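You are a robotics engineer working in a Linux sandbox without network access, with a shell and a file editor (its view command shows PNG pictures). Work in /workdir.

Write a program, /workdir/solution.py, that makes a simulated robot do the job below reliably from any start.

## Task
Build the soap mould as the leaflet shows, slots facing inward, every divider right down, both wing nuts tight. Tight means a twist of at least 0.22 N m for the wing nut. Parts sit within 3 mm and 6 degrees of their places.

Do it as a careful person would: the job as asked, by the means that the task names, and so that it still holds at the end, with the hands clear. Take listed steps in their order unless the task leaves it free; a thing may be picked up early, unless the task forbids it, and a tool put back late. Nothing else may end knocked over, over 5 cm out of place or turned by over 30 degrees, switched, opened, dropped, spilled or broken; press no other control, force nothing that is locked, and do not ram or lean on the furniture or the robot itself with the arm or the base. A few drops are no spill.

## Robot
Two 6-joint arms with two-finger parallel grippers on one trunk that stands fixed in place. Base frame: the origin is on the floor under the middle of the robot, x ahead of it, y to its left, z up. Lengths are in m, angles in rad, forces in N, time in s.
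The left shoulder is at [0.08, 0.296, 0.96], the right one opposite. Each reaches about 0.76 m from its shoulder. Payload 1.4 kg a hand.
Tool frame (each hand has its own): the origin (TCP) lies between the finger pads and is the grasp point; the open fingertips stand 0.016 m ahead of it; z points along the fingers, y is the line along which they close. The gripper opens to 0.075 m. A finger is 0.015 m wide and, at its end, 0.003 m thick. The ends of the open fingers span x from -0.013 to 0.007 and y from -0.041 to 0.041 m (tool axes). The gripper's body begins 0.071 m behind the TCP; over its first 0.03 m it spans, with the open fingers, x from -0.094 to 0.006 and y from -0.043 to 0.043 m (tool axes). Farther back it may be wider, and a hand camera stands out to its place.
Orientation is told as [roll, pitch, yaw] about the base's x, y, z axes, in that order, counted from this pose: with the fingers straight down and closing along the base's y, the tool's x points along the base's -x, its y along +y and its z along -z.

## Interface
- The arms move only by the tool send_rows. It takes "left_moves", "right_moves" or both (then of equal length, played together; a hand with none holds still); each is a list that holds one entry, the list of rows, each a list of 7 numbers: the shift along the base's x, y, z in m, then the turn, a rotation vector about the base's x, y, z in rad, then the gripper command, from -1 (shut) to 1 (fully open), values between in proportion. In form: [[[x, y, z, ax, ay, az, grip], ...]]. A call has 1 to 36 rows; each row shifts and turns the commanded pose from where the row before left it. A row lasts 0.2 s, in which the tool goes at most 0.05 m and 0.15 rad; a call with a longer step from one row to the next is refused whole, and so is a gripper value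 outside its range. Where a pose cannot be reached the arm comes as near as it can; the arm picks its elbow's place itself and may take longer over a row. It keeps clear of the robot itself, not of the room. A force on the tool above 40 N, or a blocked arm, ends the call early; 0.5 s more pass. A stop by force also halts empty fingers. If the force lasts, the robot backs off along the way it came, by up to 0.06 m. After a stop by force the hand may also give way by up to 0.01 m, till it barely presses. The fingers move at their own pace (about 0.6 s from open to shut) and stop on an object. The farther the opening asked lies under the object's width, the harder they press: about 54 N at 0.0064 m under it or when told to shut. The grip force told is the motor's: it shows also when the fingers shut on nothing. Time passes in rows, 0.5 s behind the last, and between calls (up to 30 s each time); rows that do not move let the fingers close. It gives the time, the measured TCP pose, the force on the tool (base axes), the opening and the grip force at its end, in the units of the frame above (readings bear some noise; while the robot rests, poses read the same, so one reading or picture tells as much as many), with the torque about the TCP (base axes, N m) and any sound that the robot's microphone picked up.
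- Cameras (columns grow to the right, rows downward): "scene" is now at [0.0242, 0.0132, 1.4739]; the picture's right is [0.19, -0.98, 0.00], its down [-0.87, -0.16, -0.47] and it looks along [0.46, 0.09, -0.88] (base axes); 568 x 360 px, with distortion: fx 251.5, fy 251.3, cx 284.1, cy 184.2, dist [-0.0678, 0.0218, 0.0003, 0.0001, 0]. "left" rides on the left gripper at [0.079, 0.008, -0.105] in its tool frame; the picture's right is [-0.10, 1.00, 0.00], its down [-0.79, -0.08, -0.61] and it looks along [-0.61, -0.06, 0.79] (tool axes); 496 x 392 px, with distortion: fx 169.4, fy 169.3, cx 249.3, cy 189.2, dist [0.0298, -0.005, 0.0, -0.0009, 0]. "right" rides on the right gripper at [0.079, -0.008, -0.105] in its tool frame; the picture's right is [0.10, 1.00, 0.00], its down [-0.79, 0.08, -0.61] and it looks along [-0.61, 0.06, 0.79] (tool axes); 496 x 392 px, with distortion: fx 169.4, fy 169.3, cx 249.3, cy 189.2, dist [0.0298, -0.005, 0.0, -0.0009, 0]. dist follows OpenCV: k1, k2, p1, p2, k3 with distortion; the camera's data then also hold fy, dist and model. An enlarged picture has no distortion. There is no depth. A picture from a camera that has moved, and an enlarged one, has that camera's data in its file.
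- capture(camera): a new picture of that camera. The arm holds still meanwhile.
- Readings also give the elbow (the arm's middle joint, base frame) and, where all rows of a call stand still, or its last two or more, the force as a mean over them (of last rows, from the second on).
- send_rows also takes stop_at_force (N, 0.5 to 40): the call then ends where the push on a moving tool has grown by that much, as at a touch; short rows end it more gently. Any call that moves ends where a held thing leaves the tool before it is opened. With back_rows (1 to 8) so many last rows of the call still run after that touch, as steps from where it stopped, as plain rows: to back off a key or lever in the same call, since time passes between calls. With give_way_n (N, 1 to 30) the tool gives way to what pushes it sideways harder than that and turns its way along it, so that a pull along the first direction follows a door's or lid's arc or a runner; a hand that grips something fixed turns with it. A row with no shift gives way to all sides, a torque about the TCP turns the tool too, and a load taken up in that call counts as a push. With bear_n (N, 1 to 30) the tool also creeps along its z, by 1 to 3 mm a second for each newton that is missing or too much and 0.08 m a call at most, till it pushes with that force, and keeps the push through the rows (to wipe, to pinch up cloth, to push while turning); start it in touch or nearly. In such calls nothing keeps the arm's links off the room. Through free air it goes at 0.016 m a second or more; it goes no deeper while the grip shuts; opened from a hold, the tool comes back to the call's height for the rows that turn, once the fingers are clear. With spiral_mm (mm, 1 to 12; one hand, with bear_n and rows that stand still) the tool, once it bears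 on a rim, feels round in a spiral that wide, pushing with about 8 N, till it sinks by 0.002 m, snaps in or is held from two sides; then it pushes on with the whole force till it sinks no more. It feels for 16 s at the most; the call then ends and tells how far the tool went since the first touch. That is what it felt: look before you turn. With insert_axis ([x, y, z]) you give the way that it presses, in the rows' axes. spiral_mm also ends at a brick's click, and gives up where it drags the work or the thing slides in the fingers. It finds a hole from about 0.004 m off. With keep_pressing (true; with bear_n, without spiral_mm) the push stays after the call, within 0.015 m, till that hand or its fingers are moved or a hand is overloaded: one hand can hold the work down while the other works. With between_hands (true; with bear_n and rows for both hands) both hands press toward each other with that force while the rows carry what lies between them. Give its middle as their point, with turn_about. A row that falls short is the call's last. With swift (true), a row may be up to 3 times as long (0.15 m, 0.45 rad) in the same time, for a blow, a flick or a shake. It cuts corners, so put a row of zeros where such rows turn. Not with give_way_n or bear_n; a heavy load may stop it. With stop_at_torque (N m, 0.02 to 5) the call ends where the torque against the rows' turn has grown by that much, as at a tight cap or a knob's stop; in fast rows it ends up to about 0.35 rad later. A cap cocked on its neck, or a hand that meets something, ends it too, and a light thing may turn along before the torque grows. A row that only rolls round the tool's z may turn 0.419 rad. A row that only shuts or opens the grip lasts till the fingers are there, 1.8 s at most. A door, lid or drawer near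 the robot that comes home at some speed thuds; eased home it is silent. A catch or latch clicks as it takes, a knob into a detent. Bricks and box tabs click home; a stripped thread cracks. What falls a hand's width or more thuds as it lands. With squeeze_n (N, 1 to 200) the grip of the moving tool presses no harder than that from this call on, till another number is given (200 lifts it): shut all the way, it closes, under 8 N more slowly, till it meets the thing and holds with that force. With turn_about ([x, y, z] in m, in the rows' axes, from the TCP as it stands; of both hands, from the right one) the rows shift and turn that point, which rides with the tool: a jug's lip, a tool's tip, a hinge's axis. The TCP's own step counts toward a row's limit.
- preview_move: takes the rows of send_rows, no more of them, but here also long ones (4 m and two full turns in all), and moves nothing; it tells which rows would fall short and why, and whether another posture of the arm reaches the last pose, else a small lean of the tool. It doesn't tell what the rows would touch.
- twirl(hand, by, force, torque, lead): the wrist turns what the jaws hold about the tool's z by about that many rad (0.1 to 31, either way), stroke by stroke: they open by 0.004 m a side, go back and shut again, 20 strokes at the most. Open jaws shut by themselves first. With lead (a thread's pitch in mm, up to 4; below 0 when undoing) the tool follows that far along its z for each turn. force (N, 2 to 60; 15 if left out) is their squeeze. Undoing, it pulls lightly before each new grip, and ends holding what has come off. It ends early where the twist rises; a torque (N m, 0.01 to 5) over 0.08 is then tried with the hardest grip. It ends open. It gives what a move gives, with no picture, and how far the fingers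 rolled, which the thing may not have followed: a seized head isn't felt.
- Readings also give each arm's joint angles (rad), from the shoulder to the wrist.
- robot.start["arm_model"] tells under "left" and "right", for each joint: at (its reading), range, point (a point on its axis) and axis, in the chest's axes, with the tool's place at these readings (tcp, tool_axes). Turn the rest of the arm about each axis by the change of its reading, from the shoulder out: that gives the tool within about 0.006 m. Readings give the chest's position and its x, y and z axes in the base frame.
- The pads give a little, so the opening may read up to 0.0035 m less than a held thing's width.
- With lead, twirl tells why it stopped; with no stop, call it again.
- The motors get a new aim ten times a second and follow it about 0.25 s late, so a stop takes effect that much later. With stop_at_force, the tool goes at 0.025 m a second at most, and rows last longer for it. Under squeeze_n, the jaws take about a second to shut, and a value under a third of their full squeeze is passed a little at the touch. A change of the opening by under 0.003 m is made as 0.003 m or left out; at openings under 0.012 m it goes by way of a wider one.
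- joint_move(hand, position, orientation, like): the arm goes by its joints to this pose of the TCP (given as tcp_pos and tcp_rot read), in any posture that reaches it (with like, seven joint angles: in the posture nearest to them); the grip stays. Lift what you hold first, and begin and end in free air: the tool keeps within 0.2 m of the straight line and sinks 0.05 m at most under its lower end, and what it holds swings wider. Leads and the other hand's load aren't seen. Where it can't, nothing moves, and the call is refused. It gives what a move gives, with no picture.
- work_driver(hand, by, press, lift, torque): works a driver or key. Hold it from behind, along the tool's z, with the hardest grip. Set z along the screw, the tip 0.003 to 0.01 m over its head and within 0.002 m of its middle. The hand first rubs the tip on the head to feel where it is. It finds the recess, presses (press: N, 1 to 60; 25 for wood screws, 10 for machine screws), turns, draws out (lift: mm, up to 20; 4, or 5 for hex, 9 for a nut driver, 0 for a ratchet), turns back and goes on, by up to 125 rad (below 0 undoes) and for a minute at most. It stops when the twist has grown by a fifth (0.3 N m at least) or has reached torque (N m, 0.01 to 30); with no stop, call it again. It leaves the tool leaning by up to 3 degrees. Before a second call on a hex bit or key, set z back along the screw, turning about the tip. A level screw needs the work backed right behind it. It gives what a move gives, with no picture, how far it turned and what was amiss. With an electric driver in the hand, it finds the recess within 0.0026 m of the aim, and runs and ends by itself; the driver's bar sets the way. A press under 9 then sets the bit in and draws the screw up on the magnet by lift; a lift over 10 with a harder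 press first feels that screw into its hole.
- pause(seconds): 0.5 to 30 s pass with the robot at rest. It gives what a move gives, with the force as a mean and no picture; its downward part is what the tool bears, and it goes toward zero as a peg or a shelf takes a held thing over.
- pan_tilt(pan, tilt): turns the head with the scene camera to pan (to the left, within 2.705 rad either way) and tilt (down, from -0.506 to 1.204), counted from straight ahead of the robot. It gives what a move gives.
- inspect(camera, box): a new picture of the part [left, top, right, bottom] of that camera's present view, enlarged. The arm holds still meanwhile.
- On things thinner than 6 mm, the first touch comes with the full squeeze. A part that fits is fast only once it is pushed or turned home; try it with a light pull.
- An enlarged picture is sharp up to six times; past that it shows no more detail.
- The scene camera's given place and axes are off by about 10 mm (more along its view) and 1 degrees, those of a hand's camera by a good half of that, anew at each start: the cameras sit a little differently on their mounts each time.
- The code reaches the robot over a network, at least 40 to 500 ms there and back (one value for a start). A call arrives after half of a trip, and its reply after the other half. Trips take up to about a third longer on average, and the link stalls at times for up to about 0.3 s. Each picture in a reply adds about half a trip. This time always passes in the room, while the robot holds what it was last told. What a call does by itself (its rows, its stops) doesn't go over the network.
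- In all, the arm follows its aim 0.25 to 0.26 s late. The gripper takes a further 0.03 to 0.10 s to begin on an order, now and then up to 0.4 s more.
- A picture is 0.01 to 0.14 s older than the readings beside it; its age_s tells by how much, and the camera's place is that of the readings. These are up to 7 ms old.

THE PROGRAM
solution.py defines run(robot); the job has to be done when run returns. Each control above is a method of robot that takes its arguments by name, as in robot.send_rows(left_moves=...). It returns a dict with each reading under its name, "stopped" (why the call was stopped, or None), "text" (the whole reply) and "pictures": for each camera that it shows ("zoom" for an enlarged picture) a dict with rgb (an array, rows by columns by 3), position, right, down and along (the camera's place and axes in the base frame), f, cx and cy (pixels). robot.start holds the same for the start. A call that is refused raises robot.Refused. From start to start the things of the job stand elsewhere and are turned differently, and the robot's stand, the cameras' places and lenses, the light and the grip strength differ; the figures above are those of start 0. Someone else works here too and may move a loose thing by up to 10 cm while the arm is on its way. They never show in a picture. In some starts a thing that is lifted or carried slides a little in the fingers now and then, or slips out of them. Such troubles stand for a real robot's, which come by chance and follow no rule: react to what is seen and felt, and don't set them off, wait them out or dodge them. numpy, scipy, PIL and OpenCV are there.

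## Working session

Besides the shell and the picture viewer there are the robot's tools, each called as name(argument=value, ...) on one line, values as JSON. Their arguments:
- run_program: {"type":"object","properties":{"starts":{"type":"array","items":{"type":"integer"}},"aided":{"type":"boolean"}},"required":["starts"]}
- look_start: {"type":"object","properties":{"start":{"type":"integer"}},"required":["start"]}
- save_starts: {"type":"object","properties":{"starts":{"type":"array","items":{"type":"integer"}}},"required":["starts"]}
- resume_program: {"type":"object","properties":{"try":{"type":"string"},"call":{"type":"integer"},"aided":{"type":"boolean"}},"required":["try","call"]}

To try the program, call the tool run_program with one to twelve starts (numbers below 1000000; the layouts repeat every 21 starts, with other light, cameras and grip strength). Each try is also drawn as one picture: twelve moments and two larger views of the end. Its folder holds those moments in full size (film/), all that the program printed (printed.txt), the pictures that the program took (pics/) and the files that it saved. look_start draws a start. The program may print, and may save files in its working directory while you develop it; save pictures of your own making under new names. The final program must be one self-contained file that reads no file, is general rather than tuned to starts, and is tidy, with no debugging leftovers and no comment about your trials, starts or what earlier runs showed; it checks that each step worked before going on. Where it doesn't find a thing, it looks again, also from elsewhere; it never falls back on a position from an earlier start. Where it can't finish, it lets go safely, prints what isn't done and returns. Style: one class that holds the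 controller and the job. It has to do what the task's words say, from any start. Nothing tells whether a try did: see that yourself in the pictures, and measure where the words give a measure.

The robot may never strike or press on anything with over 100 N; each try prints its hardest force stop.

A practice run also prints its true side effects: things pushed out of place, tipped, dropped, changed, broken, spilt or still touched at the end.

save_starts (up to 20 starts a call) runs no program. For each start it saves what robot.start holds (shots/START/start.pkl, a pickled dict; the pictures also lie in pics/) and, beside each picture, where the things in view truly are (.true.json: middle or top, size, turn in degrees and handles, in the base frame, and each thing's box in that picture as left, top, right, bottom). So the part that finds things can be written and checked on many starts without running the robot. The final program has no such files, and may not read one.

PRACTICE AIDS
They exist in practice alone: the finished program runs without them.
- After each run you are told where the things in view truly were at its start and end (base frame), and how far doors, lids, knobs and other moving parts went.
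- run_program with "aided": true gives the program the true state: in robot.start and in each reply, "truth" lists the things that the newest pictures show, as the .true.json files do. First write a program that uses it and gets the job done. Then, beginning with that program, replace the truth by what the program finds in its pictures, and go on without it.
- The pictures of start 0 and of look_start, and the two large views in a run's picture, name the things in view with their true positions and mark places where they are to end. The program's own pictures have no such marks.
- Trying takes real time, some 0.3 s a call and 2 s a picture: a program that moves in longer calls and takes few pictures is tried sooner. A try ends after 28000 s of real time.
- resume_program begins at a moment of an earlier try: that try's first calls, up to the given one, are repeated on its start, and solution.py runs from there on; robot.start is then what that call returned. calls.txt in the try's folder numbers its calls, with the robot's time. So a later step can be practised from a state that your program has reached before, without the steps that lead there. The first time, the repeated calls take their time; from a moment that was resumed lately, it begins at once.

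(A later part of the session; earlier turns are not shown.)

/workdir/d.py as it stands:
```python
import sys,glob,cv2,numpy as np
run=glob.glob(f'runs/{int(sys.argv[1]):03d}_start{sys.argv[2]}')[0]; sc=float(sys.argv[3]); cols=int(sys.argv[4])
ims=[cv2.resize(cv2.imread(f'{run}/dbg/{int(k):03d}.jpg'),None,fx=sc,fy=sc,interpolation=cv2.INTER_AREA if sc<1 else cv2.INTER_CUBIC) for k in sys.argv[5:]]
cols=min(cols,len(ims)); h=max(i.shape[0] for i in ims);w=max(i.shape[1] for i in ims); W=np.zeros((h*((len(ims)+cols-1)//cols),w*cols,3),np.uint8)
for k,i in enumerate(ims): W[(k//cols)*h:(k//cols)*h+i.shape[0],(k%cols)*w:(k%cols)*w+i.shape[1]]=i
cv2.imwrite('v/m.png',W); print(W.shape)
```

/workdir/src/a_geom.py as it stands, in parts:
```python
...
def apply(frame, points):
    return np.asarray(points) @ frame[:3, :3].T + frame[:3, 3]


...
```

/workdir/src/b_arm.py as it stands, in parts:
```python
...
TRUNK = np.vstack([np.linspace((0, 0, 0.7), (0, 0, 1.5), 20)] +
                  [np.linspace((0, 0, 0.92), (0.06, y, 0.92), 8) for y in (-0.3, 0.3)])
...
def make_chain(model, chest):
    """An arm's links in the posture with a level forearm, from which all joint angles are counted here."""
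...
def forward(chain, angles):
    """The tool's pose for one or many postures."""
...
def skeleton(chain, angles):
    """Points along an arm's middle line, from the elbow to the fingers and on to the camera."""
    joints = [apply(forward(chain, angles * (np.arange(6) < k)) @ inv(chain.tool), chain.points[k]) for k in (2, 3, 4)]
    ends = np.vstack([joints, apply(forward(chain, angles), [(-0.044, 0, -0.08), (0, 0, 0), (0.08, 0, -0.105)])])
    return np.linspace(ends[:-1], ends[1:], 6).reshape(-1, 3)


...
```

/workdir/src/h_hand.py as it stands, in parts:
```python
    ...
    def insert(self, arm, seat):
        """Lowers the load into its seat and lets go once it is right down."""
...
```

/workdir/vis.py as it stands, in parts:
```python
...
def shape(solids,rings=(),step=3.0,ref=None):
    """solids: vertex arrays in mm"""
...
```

```bash
cd /workdir && sed -n '/saved short end call 307/,/saved trouble/p' runs/034_start3/printed.txt | cut -c1-170 | head -36; echo; sed -n '/saved long side call 319/,/saved trouble/p' runs/034_start6/printed.txt | cut -c1-170 | head -34
```

```text
== saved short end call 307 t 476.7
  scores [135.6  106.26  -0.53  -0.53 -16.7  -16.7 ]
#72 examine l END z3.1 0.99/220 shift [5.  3.4 0.6] fix [ 0.3 -0.5  0.7]
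  scores [146.26 146.24 117.48 117.47]
#73 examine l END z4.1 1.00/228 shift [-0.   0.   0.1] fix [-0.2 -0.2  0.2]
plan short end [4.87 8.29] left slop (0, 0) tip [-29.06   0.    38.22] tilt [38, 38] to [367.58 -83.53 762.  ] 2
#74 look l END z2.7 0.97/179 shift [ 0.2  1.1 -0.2] fix [-0.4  0.1  0.2]
#75 look l END z3.2 0.90/157 shift [ 0.2 -1.5  0.3] fix [ 0.7 -0.2  0.1]
  approach miss [ 0.5  0.2 -0.   0.  -0.   0.1] [0.9 0.1 0.1]
  width 0.0089 0.01
#76 load l END z3.5 0.95/74 shift [0. 0. 0.] fix [0. 0. 0.] held [-0.  -0.7 -0.1 -0.7  0.1 -0.1]
#77 load l END z3.5 0.56/52 shift [0. 0. 0.] fix [0. 0. 0.] held [ 0.5  0.6  0.2  0.6 -0.5  0.4]
#78 look l BASE z1.4 0.98/208 0.97/144 1.00/271 0.78/126 0.94/74 shift [-3.5 -2.4  0.1] fix [-0.6  0.3 -0.1] held [-0.1 -0.1  0.1 -0.   0.1 -0.2]
  watch [62. 45. 60.] [ 0.22 -0.39  0.97] [-0.25  0.12 -0.44  0.25 -0.51  0.22]
#79 side r END z3.9 0.67/450 0.97/217 1.00/168 0.90/115 0.95/181 shift [0. 0. 0.] fix [0. 0. 0.]
   change [-1.1  0.2 -0.8  0.2  1.5  0.1]
#80 look l BASE z6.0 0.97/118 0.98/100 1.00/170 0.00/0 0.95/65 shift [1.  0.6 0.2] fix [-0.1 -0.1  0.1] held [ 0.3 -0.2  0.  -0.3 -0.  -0. ]
  from [ 0.8  2.4 40.9  0.1  0.2  0.1]
#81 side r END z3.9 0.70/408 0.97/213 0.92/133 0.94/61 0.92/151 shift [0. 0. 0.] fix [0. 0. 0.]
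   change [-0.2  0.1 -0.2  0.2  0.   0. ]
  at [ 0.2  0.1 32.3  0.1 -0.1  0.2] [ 1.9 -4.4 -0.4]
#82 side r END z3.9 0.76/431 1.00/95 0.93/168 0.00/0 0.95/103 shift [0. 0. 0.] fix [0. 0. 0.]
   change [-0.5  0.1  1.7  0.5  0.2 -0. ]
  at [ 0.6 -0.5  1.3  0.5 -0.4 -0. ] [ 0.6 -1.   2.3]
#83 look l BASE z6.0 1.00/17 1.00/65 0.80/47 0.00/0 0.00/12 shift [-0.7 -0.4 -0.1] fix [0.4 0.1 0. ] held [-0.   0.1  0.  -0.1  0.  -0.1]
  from [ 0.5  0.4  4.5 -0.  -0.2  0.1]
#84 side r END z3.9 0.75/421 1.00/98 0.96/169 0.00/0 0.93/101 shift [0. 0. 0.] fix [0. 0. 0.]
   change [-0.7  0.1 -0.5  0.4 -0.  -0. ]
  at [ 0.8 -0.3  1.1  0.5 -0.5 -0.1] [-0.6  0.4  4.6]
#85 look l BASE z6.0 1.00/28 1.00/66 0.88/52 0.00/0 0.80/26 shift [ 0.7 -0.5 -0.2] fix [-0.4  0.   0.1] held [-1.3  0.2 -0.4 -0.2  0.  -0. ]
  from [-0.   1.1  2.   0.2  0.2  0. ]
#86 side r END z3.9 0.68/409 1.00/137 0.97/171 0.00/0 0.96/87 shift [0. 0. 0.] fix [0. 0. 0.]
   change [ 1.2  0.  -0.2  0.2 -0.3  0. ]
  at [ 1.3  0.8  0.1  0.5 -0.5  0. ] [-1.  -1.1  3.9]
#87 look l BASE z5.9 1.00/23 1.00/66 0.88/54 0.00/0 0.80/30 shift [-0.1 -0.  -0.2] fix [0.4 0.  0. ] held [-0.9  0.  -0.1 -0.   0.   0. ]
  from [-0.7  0.2  2.6 -0.   0.1 -0. ]

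== saved long side call 319 t 509.5
  scores [191.14 123.25  67.69  61.95  13.82   9.98]
#69 examine l SIDE z1.7 1.00/342 shift [-2.2  1.1 -0.5] fix [-0.6  0.   0.1]
  scores [185.38 140.43 130.09 120.67]
#70 examine l SIDE z1.9 0.98/337 shift [0.1 0.1 0. ] fix [ 0.2 -0.   0.1]
plan long side [ inf 4.18] left slop (0, 0) tip [56.79 -0.   45.93] tilt [10, 10] to [420. 480. 740.] 120
#71 look l SIDE z1.9 1.00/205 shift [-0.6 -0.7 -0. ] fix [ 0. -0.  0.]
#72 look l SIDE z1.9 1.00/218 shift [-0.  -0.7 -0. ] fix [-0.3 -0.1  0. ]
  approach miss [-1.9  0.3 -1.6 -0.2 -0.4  0.1] [ 6.3  1.9 -0.6]
  width 0.0116 0.012
#73 load l SIDE z1.8 0.88/163 shift [0. 0. 0.] fix [0. 0. 0.] held [-0.6  0.2  0.3  0.5  0.1 -0. ]
#74 load l SIDE z1.8 0.82/168 shift [0. 0. 0.] fix [0. 0. 0.] held [-0.1  0.  -0.1 -0.1  0.  -0. ]
  put [ 0.5 -0.2 -0.1  0.  -0.2 -0.2] [0.4 0.2 3.3]
#75 look l SIDE z1.9 0.98/202 shift [-0.1 -0.3 -0.1] fix [-0.  -0.2 -0.1]
plan long side [0.87] left slop (0, 0) tip [-54.   0.  46.] tilt [0, 0] to [359.31  27.46 754.  ] -90
#76 look l SIDE z1.9 1.00/237 shift [ 1.3 -1.2 -0.1] fix [-0.5 -0.3  0. ]
#77 look l SIDE z1.9 1.00/269 shift [-0.7  0.4  0.1] fix [-0.2 -0.1  0. ]
  approach miss [ 0.7  0.2 -1.2 -0.2  0.   0.2] [1.6 0.  0.1]
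  width 0.0116 0.012
#78 load l SIDE z1.7 0.92/126 shift [0. 0. 0.] fix [0. 0. 0.] held [ 1.3 -0.2 -0.3 -0.6 -0.2  0.1]
#79 load l SIDE z1.7 0.74/130 shift [0. 0. 0.] fix [0. 0. 0.] held [-0.1  0.2 -0.1  0.8 -0.1 -0.1]
#80 look l BASE z1.4 1.00/245 0.98/379 0.80/151 shift [-1.3  1.1  0. ] fix [-0.3 -0.  -0. ] held [-0.  -0.3 -0.  -0.2 -0.  -0. ]
  watch [109. 111.  86. 141. 108. 193.  72.  97. 250. 107. 139.] [ 0.37 -0.31  0.96] [-0.21 -0.31 -0.49  0.56 -0.29  0.14]
#81 side r SIDE z2.6 0.89/470 0.94/347 0.75/296 shift [0. 0. 0.] fix [0. 0. 0.]
   change [-1.2 -0.   0.4  0.3  0.2  0.1]
#82 look l BASE z6.0 0.98/265 0.82/288 0.87/148 shift [0.6 0.2 0.1] fix [-0.4  0.1  0.3] held [ 1.1  0.2 -0.1 -0.2 -0.  -0.2]
  from [-0.2 -0.5  8.8 -0.1  0.  -0.1]
#83 side r SIDE z2.8 0.92/484 0.96/355 0.86/286 shift [0. 0. 0.] fix [0. 0. 0.]
   change [-1.2  0.   1.4  0.1  0.7  0.2]
  at [-0.7 -0.1  2.1  0.1  0.7  0.1] [ 4.3 -3.8 -1.6]
#84 side r SIDE z2.8 0.91/486 0.94/354 0.85/262 shift [0. 0. 0.] fix [0. 0. 0.]
   change [-0.3 -0.3  0.9  0.3  0.4 -0.2]
  at [-1.7  0.1  2.2  0.6  0.9  0.1] [-1.7 -1.3  3.2]
#85 look l BASE z6.0 0.71/256 0.78/280 0.79/122 shift [-0.   0.1 -0. ] fix [-0.1  0.1  0.1] held [ 1.   0.3 -0.1 -0.4 -0.1 -0.1]
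```

```bash
cd /workdir && sed -n '/saved long side call 319/,/saved stock/p' runs/034_start6/printed.txt | cut -c1-150 | tail -n +35 | grep -v -E "change|located" | tail -32; sed -n '/saved short end call 307/,/saved stock/p' runs/034_start3/printed.txt | cut -c1-150 | grep -v -E "change|located" | tail -14;  python3 d.py 34 6 0.6 4 84 85 86 88 92 96 99 100
```

```text
#89 look l BASE z6.0 0.72/242 0.76/272 0.60/99 shift [-0.2  0.5  0.1] fix [-0.2  0.1  0. ] held [-0.1 -0.  -0.1 -0.2  0.   0.1]
  from [-0.9  0.5  8.3  0.2  0.1  0.1]
#90 side r SIDE z2.8 0.93/458 0.95/366 0.90/213 shift [0. 0. 0.] fix [0. 0. 0.]
  at [-0.7  0.6  4.7  0.8  1.7 -0.1] [ 0.3 -0.5  6. ]
#91 look l BASE z6.1 0.97/244 0.79/274 0.62/101 shift [-0.4 -0.5 -0.2] fix [0.7 0.1 0.1] held [ 0.  -0.  -0.1 -0.2  0.   0.1]
  from [-0.2  0.3  8.8  0.2  0.1  0.1]
#92 side r SIDE z2.8 0.92/498 0.96/366 0.83/262 shift [0. 0. 0.] fix [0. 0. 0.]
  at [ 0.   0.2  4.9  0.1  1.6 -0.1] [-1.2 -0.7  8. ]
#93 look l BASE z6.0 0.97/214 0.78/272 0.71/132 shift [0.4 0.1 0.1] fix [ 0.5 -0.  -0.1] held [ 0.3  0.2 -0.1 -0.1  0.   0.2]
  from [ 0.4  1.   7.5  0.1 -0.   0.1]
#94 side r SIDE z2.8 0.93/498 0.95/360 0.76/245 shift [0. 0. 0.] fix [0. 0. 0.]
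  at [ 0.9  0.1  4.4 -0.2  1.2 -0.1] [-2.5  1.7 11.4]
#95 look l BASE z6.0 0.98/196 0.77/261 0.74/152 shift [-0.2 -0.6 -0.1] fix [-0.1 -0.  -0.1] held [ 0.1 -0.1 -0.1 -0.1  0.   0.2]
  from [ 0.3  0.5  6.2 -0.  -0.   0.1]
#96 side r SIDE z2.8 0.92/479 0.95/363 0.92/220 shift [0. 0. 0.] fix [0. 0. 0.]
  at [-0.3  0.6  5.   0.4  1.7 -0.2] [-2.  -0.2  9.9]
#97 look l BASE z6.0 0.98/193 0.67/249 0.74/172 shift [-0.1 -0.2 -0. ] fix [-0.   0.  -0.1] held [-0.3 -0.1 -0.2 -0.2  0.   0.2]
  from [ 0.6  0.4  7.   0.3  0.2 -0. ]
#98 side r SIDE z2.8 0.95/499 0.94/359 0.87/267 shift [0. 0. 0.] fix [0. 0. 0.]
  at [ 1.6  0.1  4.3 -0.4  1.8 -0.1] [0.6 0.7 9.9]
#99 look l BASE z6.0 0.98/215 0.58/246 0.68/134 shift [-0.2 -0.1  0.1] fix [ 0.5 -0.1 -0.2] held [-0.  -0.  -0.1 -0.1 -0.   0.4]
  from [ 0.9  0.7  6.8  0.2 -0.   0. ]
#100 side r SIDE z2.8 0.93/500 0.95/350 0.78/249 shift [0. 0. 0.] fix [0. 0. 0.]
  at [ 1.8  0.2  5.3 -0.3  1.5 -0.2] [ 0.6  1.1 12. ]
Setback: the long side would not go in.
  in build > work > fit_in > insert call 444 t 733.2
== saved trouble call 444 t 733.2
  scores [444.03]
#101 examine l BASE z1.7 1.00/502 0.99/331 0.01/12 shift [ 4.9 -3.1  1. ] fix [-0.4  0.1  0.3] held [ 0.1 -0.2  0.   0.1  0.   0.2]
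  scores [455.22]
#102 examine l BASE z1.8 1.00/514 0.98/323 0.00/9 shift [-0. -0.  0.] fix [-0.  -0.   0.1] held [-0.   0.   0.   0.   0.  -0.1]
== saved stock call 466 t 770.3
#96 side r END z3.9 0.78/432 0.93/137 0.97/175 0.00/0 0.91/102 shift [0. 0. 0.] fix [0. 0. 0.]
  at [0.5 0.6 0.4 0.3 0.  0.1] [-2.3 -0.6  3.8]
#97 look l BASE z6.0 0.86/23 1.00/66 0.65/50 0.00/0 0.80/24 shift [-0.4 -0.3  0.1] fix [-0.   0.  -0.1] held [-0.8  0.1 -0.2 -0.1  0.   0. ]
  from [-0.3  0.6  2.7  0.1  0.1 -0. ]
#98 side r END z3.9 0.73/422 1.00/112 0.94/172 0.00/0 0.78/67 shift [0. 0. 0.] fix [0. 0. 0.]
  at [ 0.9  0.9 -0.2  0.1 -0.1 -0. ] [-1.4  1.4  3.1]
Setback: the short end would not go in.
  in build > work > fit_in > insert call 405 t 650.4
== saved trouble call 405 t 650.4
  scores [545.19]
#99 examine l BASE z1.7 0.95/426 0.66/122 0.98/289 0.97/137 0.03/17 shift [ 0.  -0.6 -0. ] fix [-0.5 -0.  -0.1] held [-0.3  0.1 -0.   0.1 -0.   0.3]
  scores [546.88]
#100 examine l BASE z1.8 0.95/413 0.76/139 0.98/290 0.94/135 0.00/15 shift [ 0. -0. -0.] fix [-0.  -0.  -0.1] held [-0.2  0.1 -0.   0.  -0.   0.2]
== saved stock call 427 t 684.2
(466, 1192, 3)
```

View /workdir/runs/034_start6/film.png

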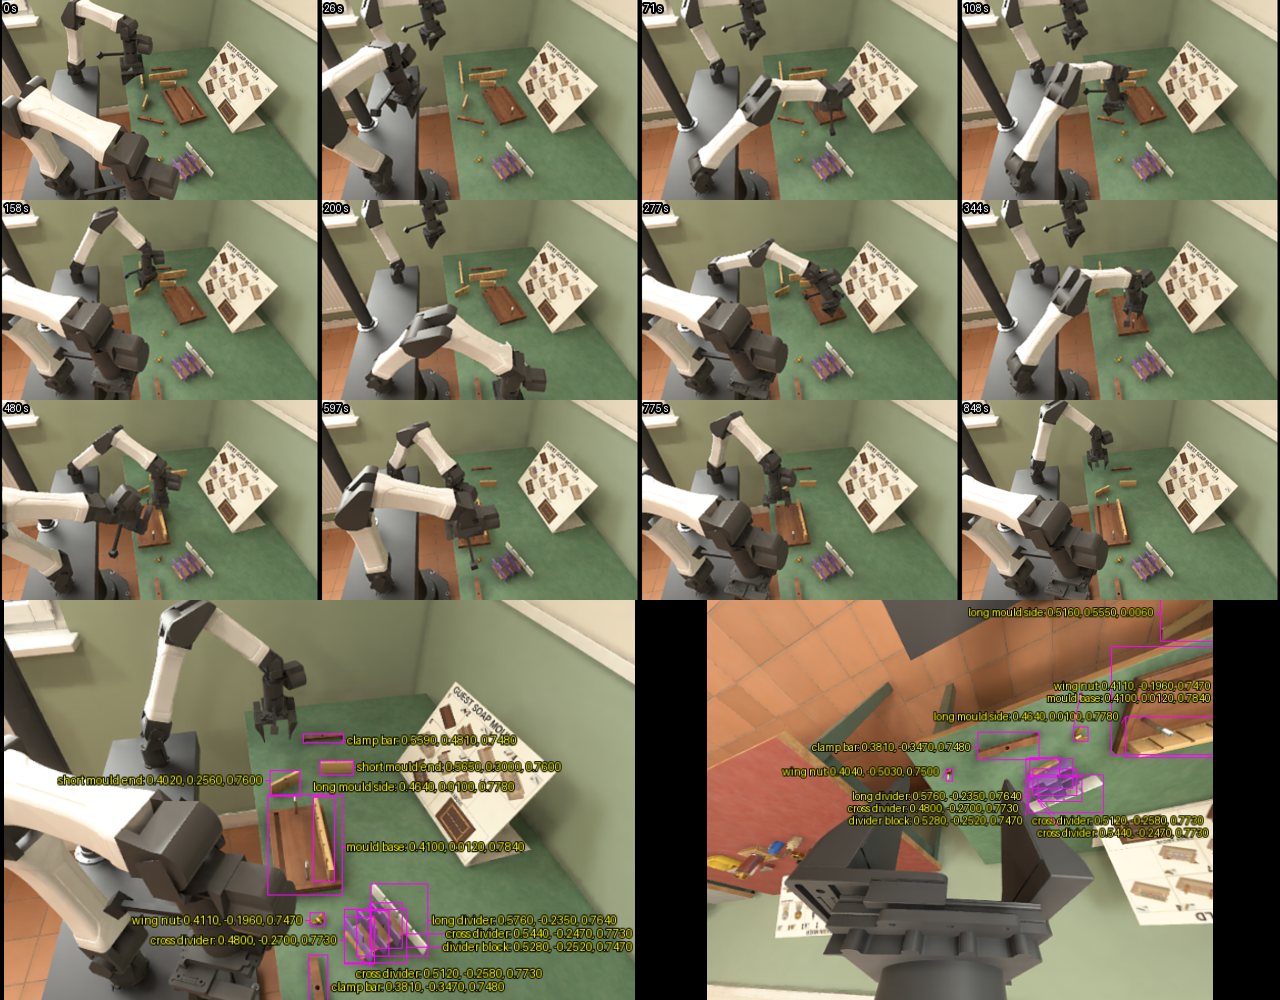

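```bash
cd /workdir && cat > dm.py <<'EOF'
"""montage over runs: python3 dm.py scale cols run:start:id ..."""
import sys,cv2,numpy as np
sc=float(sys.argv[1]); cols=int(sys.argv[2]); ims=[]
for a in sys.argv[3:]:
    r,s,*ks=a.split(':')
    ims+=[cv2.resize(cv2.imread(f'runs/{int(r):03d}_start{s}/dbg/{int(k):03d}.jpg'),None,fx=sc,fy=sc,interpolation=cv2.INTER_AREA if sc<1 else cv2.INTER_CUBIC) for k in ks]
cols=min(cols,len(ims)); h=max(i.shape[0] for i in ims);w=max(i.shape[1] for i in ims); W=np.zeros((h*((len(ims)+cols-1)//cols),w*cols,3),np.uint8)
for k,i in enumerate(ims): W[(k//cols)*h:(k//cols)*h+i.shape[0],(k%cols)*w:(k%cols)*w+i.shape[1]]=i
cv2.imwrite('v/m.png',W); print(W.shape)
EOF
python3 dm.py 1 3 34:8:142:139 34:7:55:54 34:2:106 34:6:84
```

```text
(776, 1488, 3)
```

View /workdir/v/m.png

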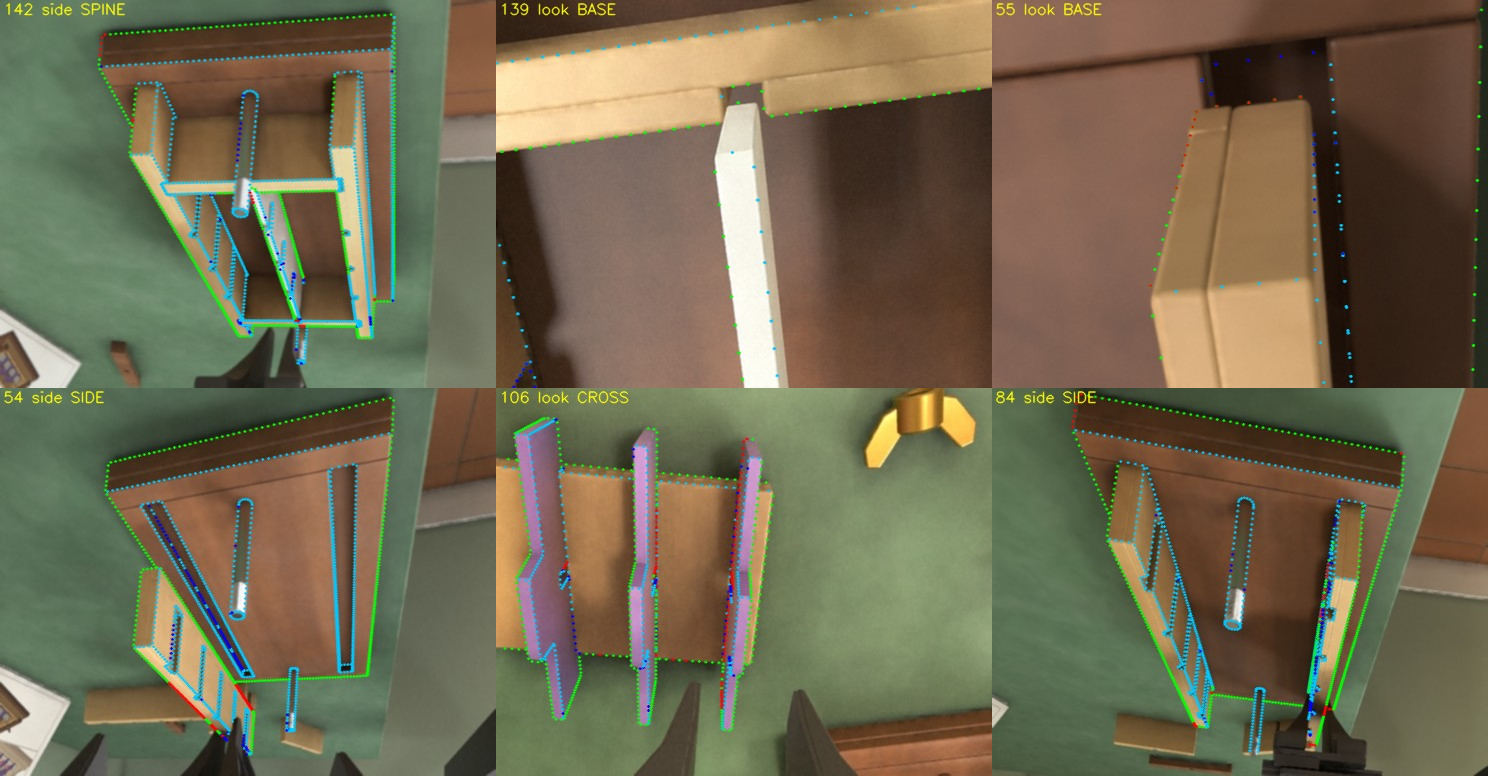

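```bash
cd /workdir && cat > /tmp/a.py <<'EOF'
import sys; sys.path.insert(0,'/workdir')
from lib import *
import re
for s in range(1,9):
    L=[l for l in open(f'runs/034_start{s}/printed.txt') if l.startswith('#')]
    for side in 'lr':
        R=[]
        for l in L:
            w=l.split()
            if w[2]!=side: continue
            d=pickle_load=None
            im=cv2.imread(f'runs/034_start{s}/dbg/{int(w[0][1:]):03d}.jpg')[...,::-1].astype(np.float32)+2
            r,g,b=np.moveaxis(im,2,0); t=(r<.89*g)&(b<.88*g)&(g>40)
            if t.mean()>.15: R.append([np.median(r[t]/g[t]),np.median(b[t]/g[t]),np.median(g[t])])
        R=np.array(R)
        if len(R): print(s,side,len(R),*[np.percentile(R[:,k],[5,50,95]) for k in range(3)])
EOF
OMP_NUM_THREADS=1 python3 /tmp/a.py
```

```text
1 l 54 [0.79 0.81 0.83] [0.76 0.78 0.8 ] [ 89.3 104.  127. ]
1 r 65 [0.82 0.82 0.84] [0.76 0.76 0.78] [ 85.  101.  110.8]
2 l 43 [0.85 0.86 0.87] [0.72 0.73 0.74] [103.2 117.  131.7]
2 r 55 [0.86 0.87 0.88] [0.69 0.69 0.72] [125.1 146.  162.3]
3 l 52 [0.87 0.87 0.88] [0.73 0.74 0.75] [132.  149.5 180. ]
3 r 41 [0.84 0.84 0.85] [0.74 0.75 0.75] [ 97. 108. 126.]
4 l 98 [0.85 0.86 0.87] [0.73 0.74 0.76] [ 97.   116.   130.15]
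4 r 73 [0.79 0.8  0.83] [0.75 0.76 0.79] [111.2 125.  141. ]
5 l 12 [0.83 0.84 0.86] [0.73 0.75 0.76] [104.4 112.5 125.5]
5 r 14 [0.81 0.83 0.83] [0.74 0.76 0.76] [ 97.65 107.5  121.  ]
6 l 49 [0.84 0.85 0.87] [0.72 0.73 0.74] [100.4 115.  131. ]
6 r 47 [0.81 0.81 0.83] [0.74 0.74 0.78] [101.2 112.  121.7]
7 l 32 [0.82 0.83 0.84] [0.78 0.79 0.8 ] [ 97.55 111.   124.8 ]
7 r 20 [0.79 0.8  0.81] [0.79 0.8  0.82] [112.85 120.5  125.25]
8 l 78 [0.78 0.8  0.83] [0.77 0.79 0.84] [120.4  145.   157.15]
8 r 55 [0.79 0.8  0.82] [0.78 0.79 0.82] [119.7 139.  154.3]
```

```bash
cd /workdir && cat > /tmp/a.py <<'EOF'
import sys; sys.path.insert(0,'/workdir')
from lib import *
def table_colour(image, guess):
    r, g, b = np.moveaxis(image / guess, 2, 0)
    table = (r < 1.11 * g) & (b < 1.13 * g) & (g > 0.35)
    return np.median(image[table], 0) if table.mean() > 0.05 else guess, table.mean()
for s in range(20):
    d=pickle.load(open(f'/workdir/shots/{s}/start.pkl','rb')); o=[]
    for k in('left','right'):
        im=cv2.GaussianBlur(d['pictures'][k]['rgb'].astype(np.float32),(0,0),.9)+2
        c,n=table_colour(im,np.array([98,115,90.])); o+=[c[0]/c[1],c[2]/c[1],c[1],n]
    print(s,np.array(o),end='\n' if s%2 else ' | ')
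d=pickle.load(open(f'/workdir/shots/5/start.pkl','rb')); ch=make_chain(d['arm_model']['right'],np.array(d['chest position']))
for q in ([37,3,56,5,-19,35],[32,12,52,9,-10,28]):
    T=forward(ch,np.radians(q)); c=apply(T,(.08,0,-.105)); print(c,cdist([c],TRUNK).min(),cdist(skeleton(ch,np.radians(q)),TRUNK).min())
EOF
OMP_NUM_THREADS=1 python3 /tmp/a.py
```

```text
0 [  0.82   0.77 125.61   0.55   0.81   0.76 140.35   0.26] | 1 [  0.83   0.79 137.11   0.48   0.85   0.79 136.18   0.36]
2 [  0.87   0.73 135.25   0.45   0.86   0.69 170.78   0.23] | 3 [  0.88   0.74 209.1    0.33   0.84   0.75 132.65   0.19]
4 [  0.85   0.74 114.06   0.36   0.8    0.76 133.     0.25] | 5 [  0.83   0.73 127.16   0.37   0.83   0.74 131.65   0.49]
6 [  0.85   0.73 146.97   0.26   0.82   0.75 148.48   0.24] | 7 [  0.83   0.79 136.8    0.28   0.8    0.8  135.05   0.5 ]
8 [  0.81   0.8  137.19   0.57   0.81   0.81 145.37   0.3 ] | 9 [  0.81   0.78 139.97   0.51   0.81   0.76 148.25   0.2 ]
10 [  0.9    0.81 123.46   0.36   0.86   0.8  127.75   0.17] | 11 [  0.85   0.8  134.29   0.38   0.84   0.75 142.09   0.12]
12 [  0.82   0.76 158.39   0.43   0.87   0.74 143.1    0.38] | 13 [  0.83   0.75 122.75   0.27   0.82   0.77 140.98   0.14]
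14 [  0.81   0.79 128.01   0.54   0.8    0.78 137.84   0.28] | 15 [  0.88   0.83 155.5    0.44   0.83   0.76 122.95   0.21]
16 [  0.83   0.77 161.55   0.2    0.83   0.75 136.86   0.24] | 17 [  0.86   0.74 150.54   0.2    0.82   0.76 146.7    0.21]
18 [  0.84   0.76 137.97   0.37   0.83   0.77 124.43   0.45] | 19 [  0.85   0.78 154.     0.39   0.83   0.78 140.25   0.49]
[ 0.18 -0.15  0.86] 0.1602534583446091 0.1602534583446091
[ 0.18 -0.17  0.85] 0.16083106506030978 0.16083106506030978
```

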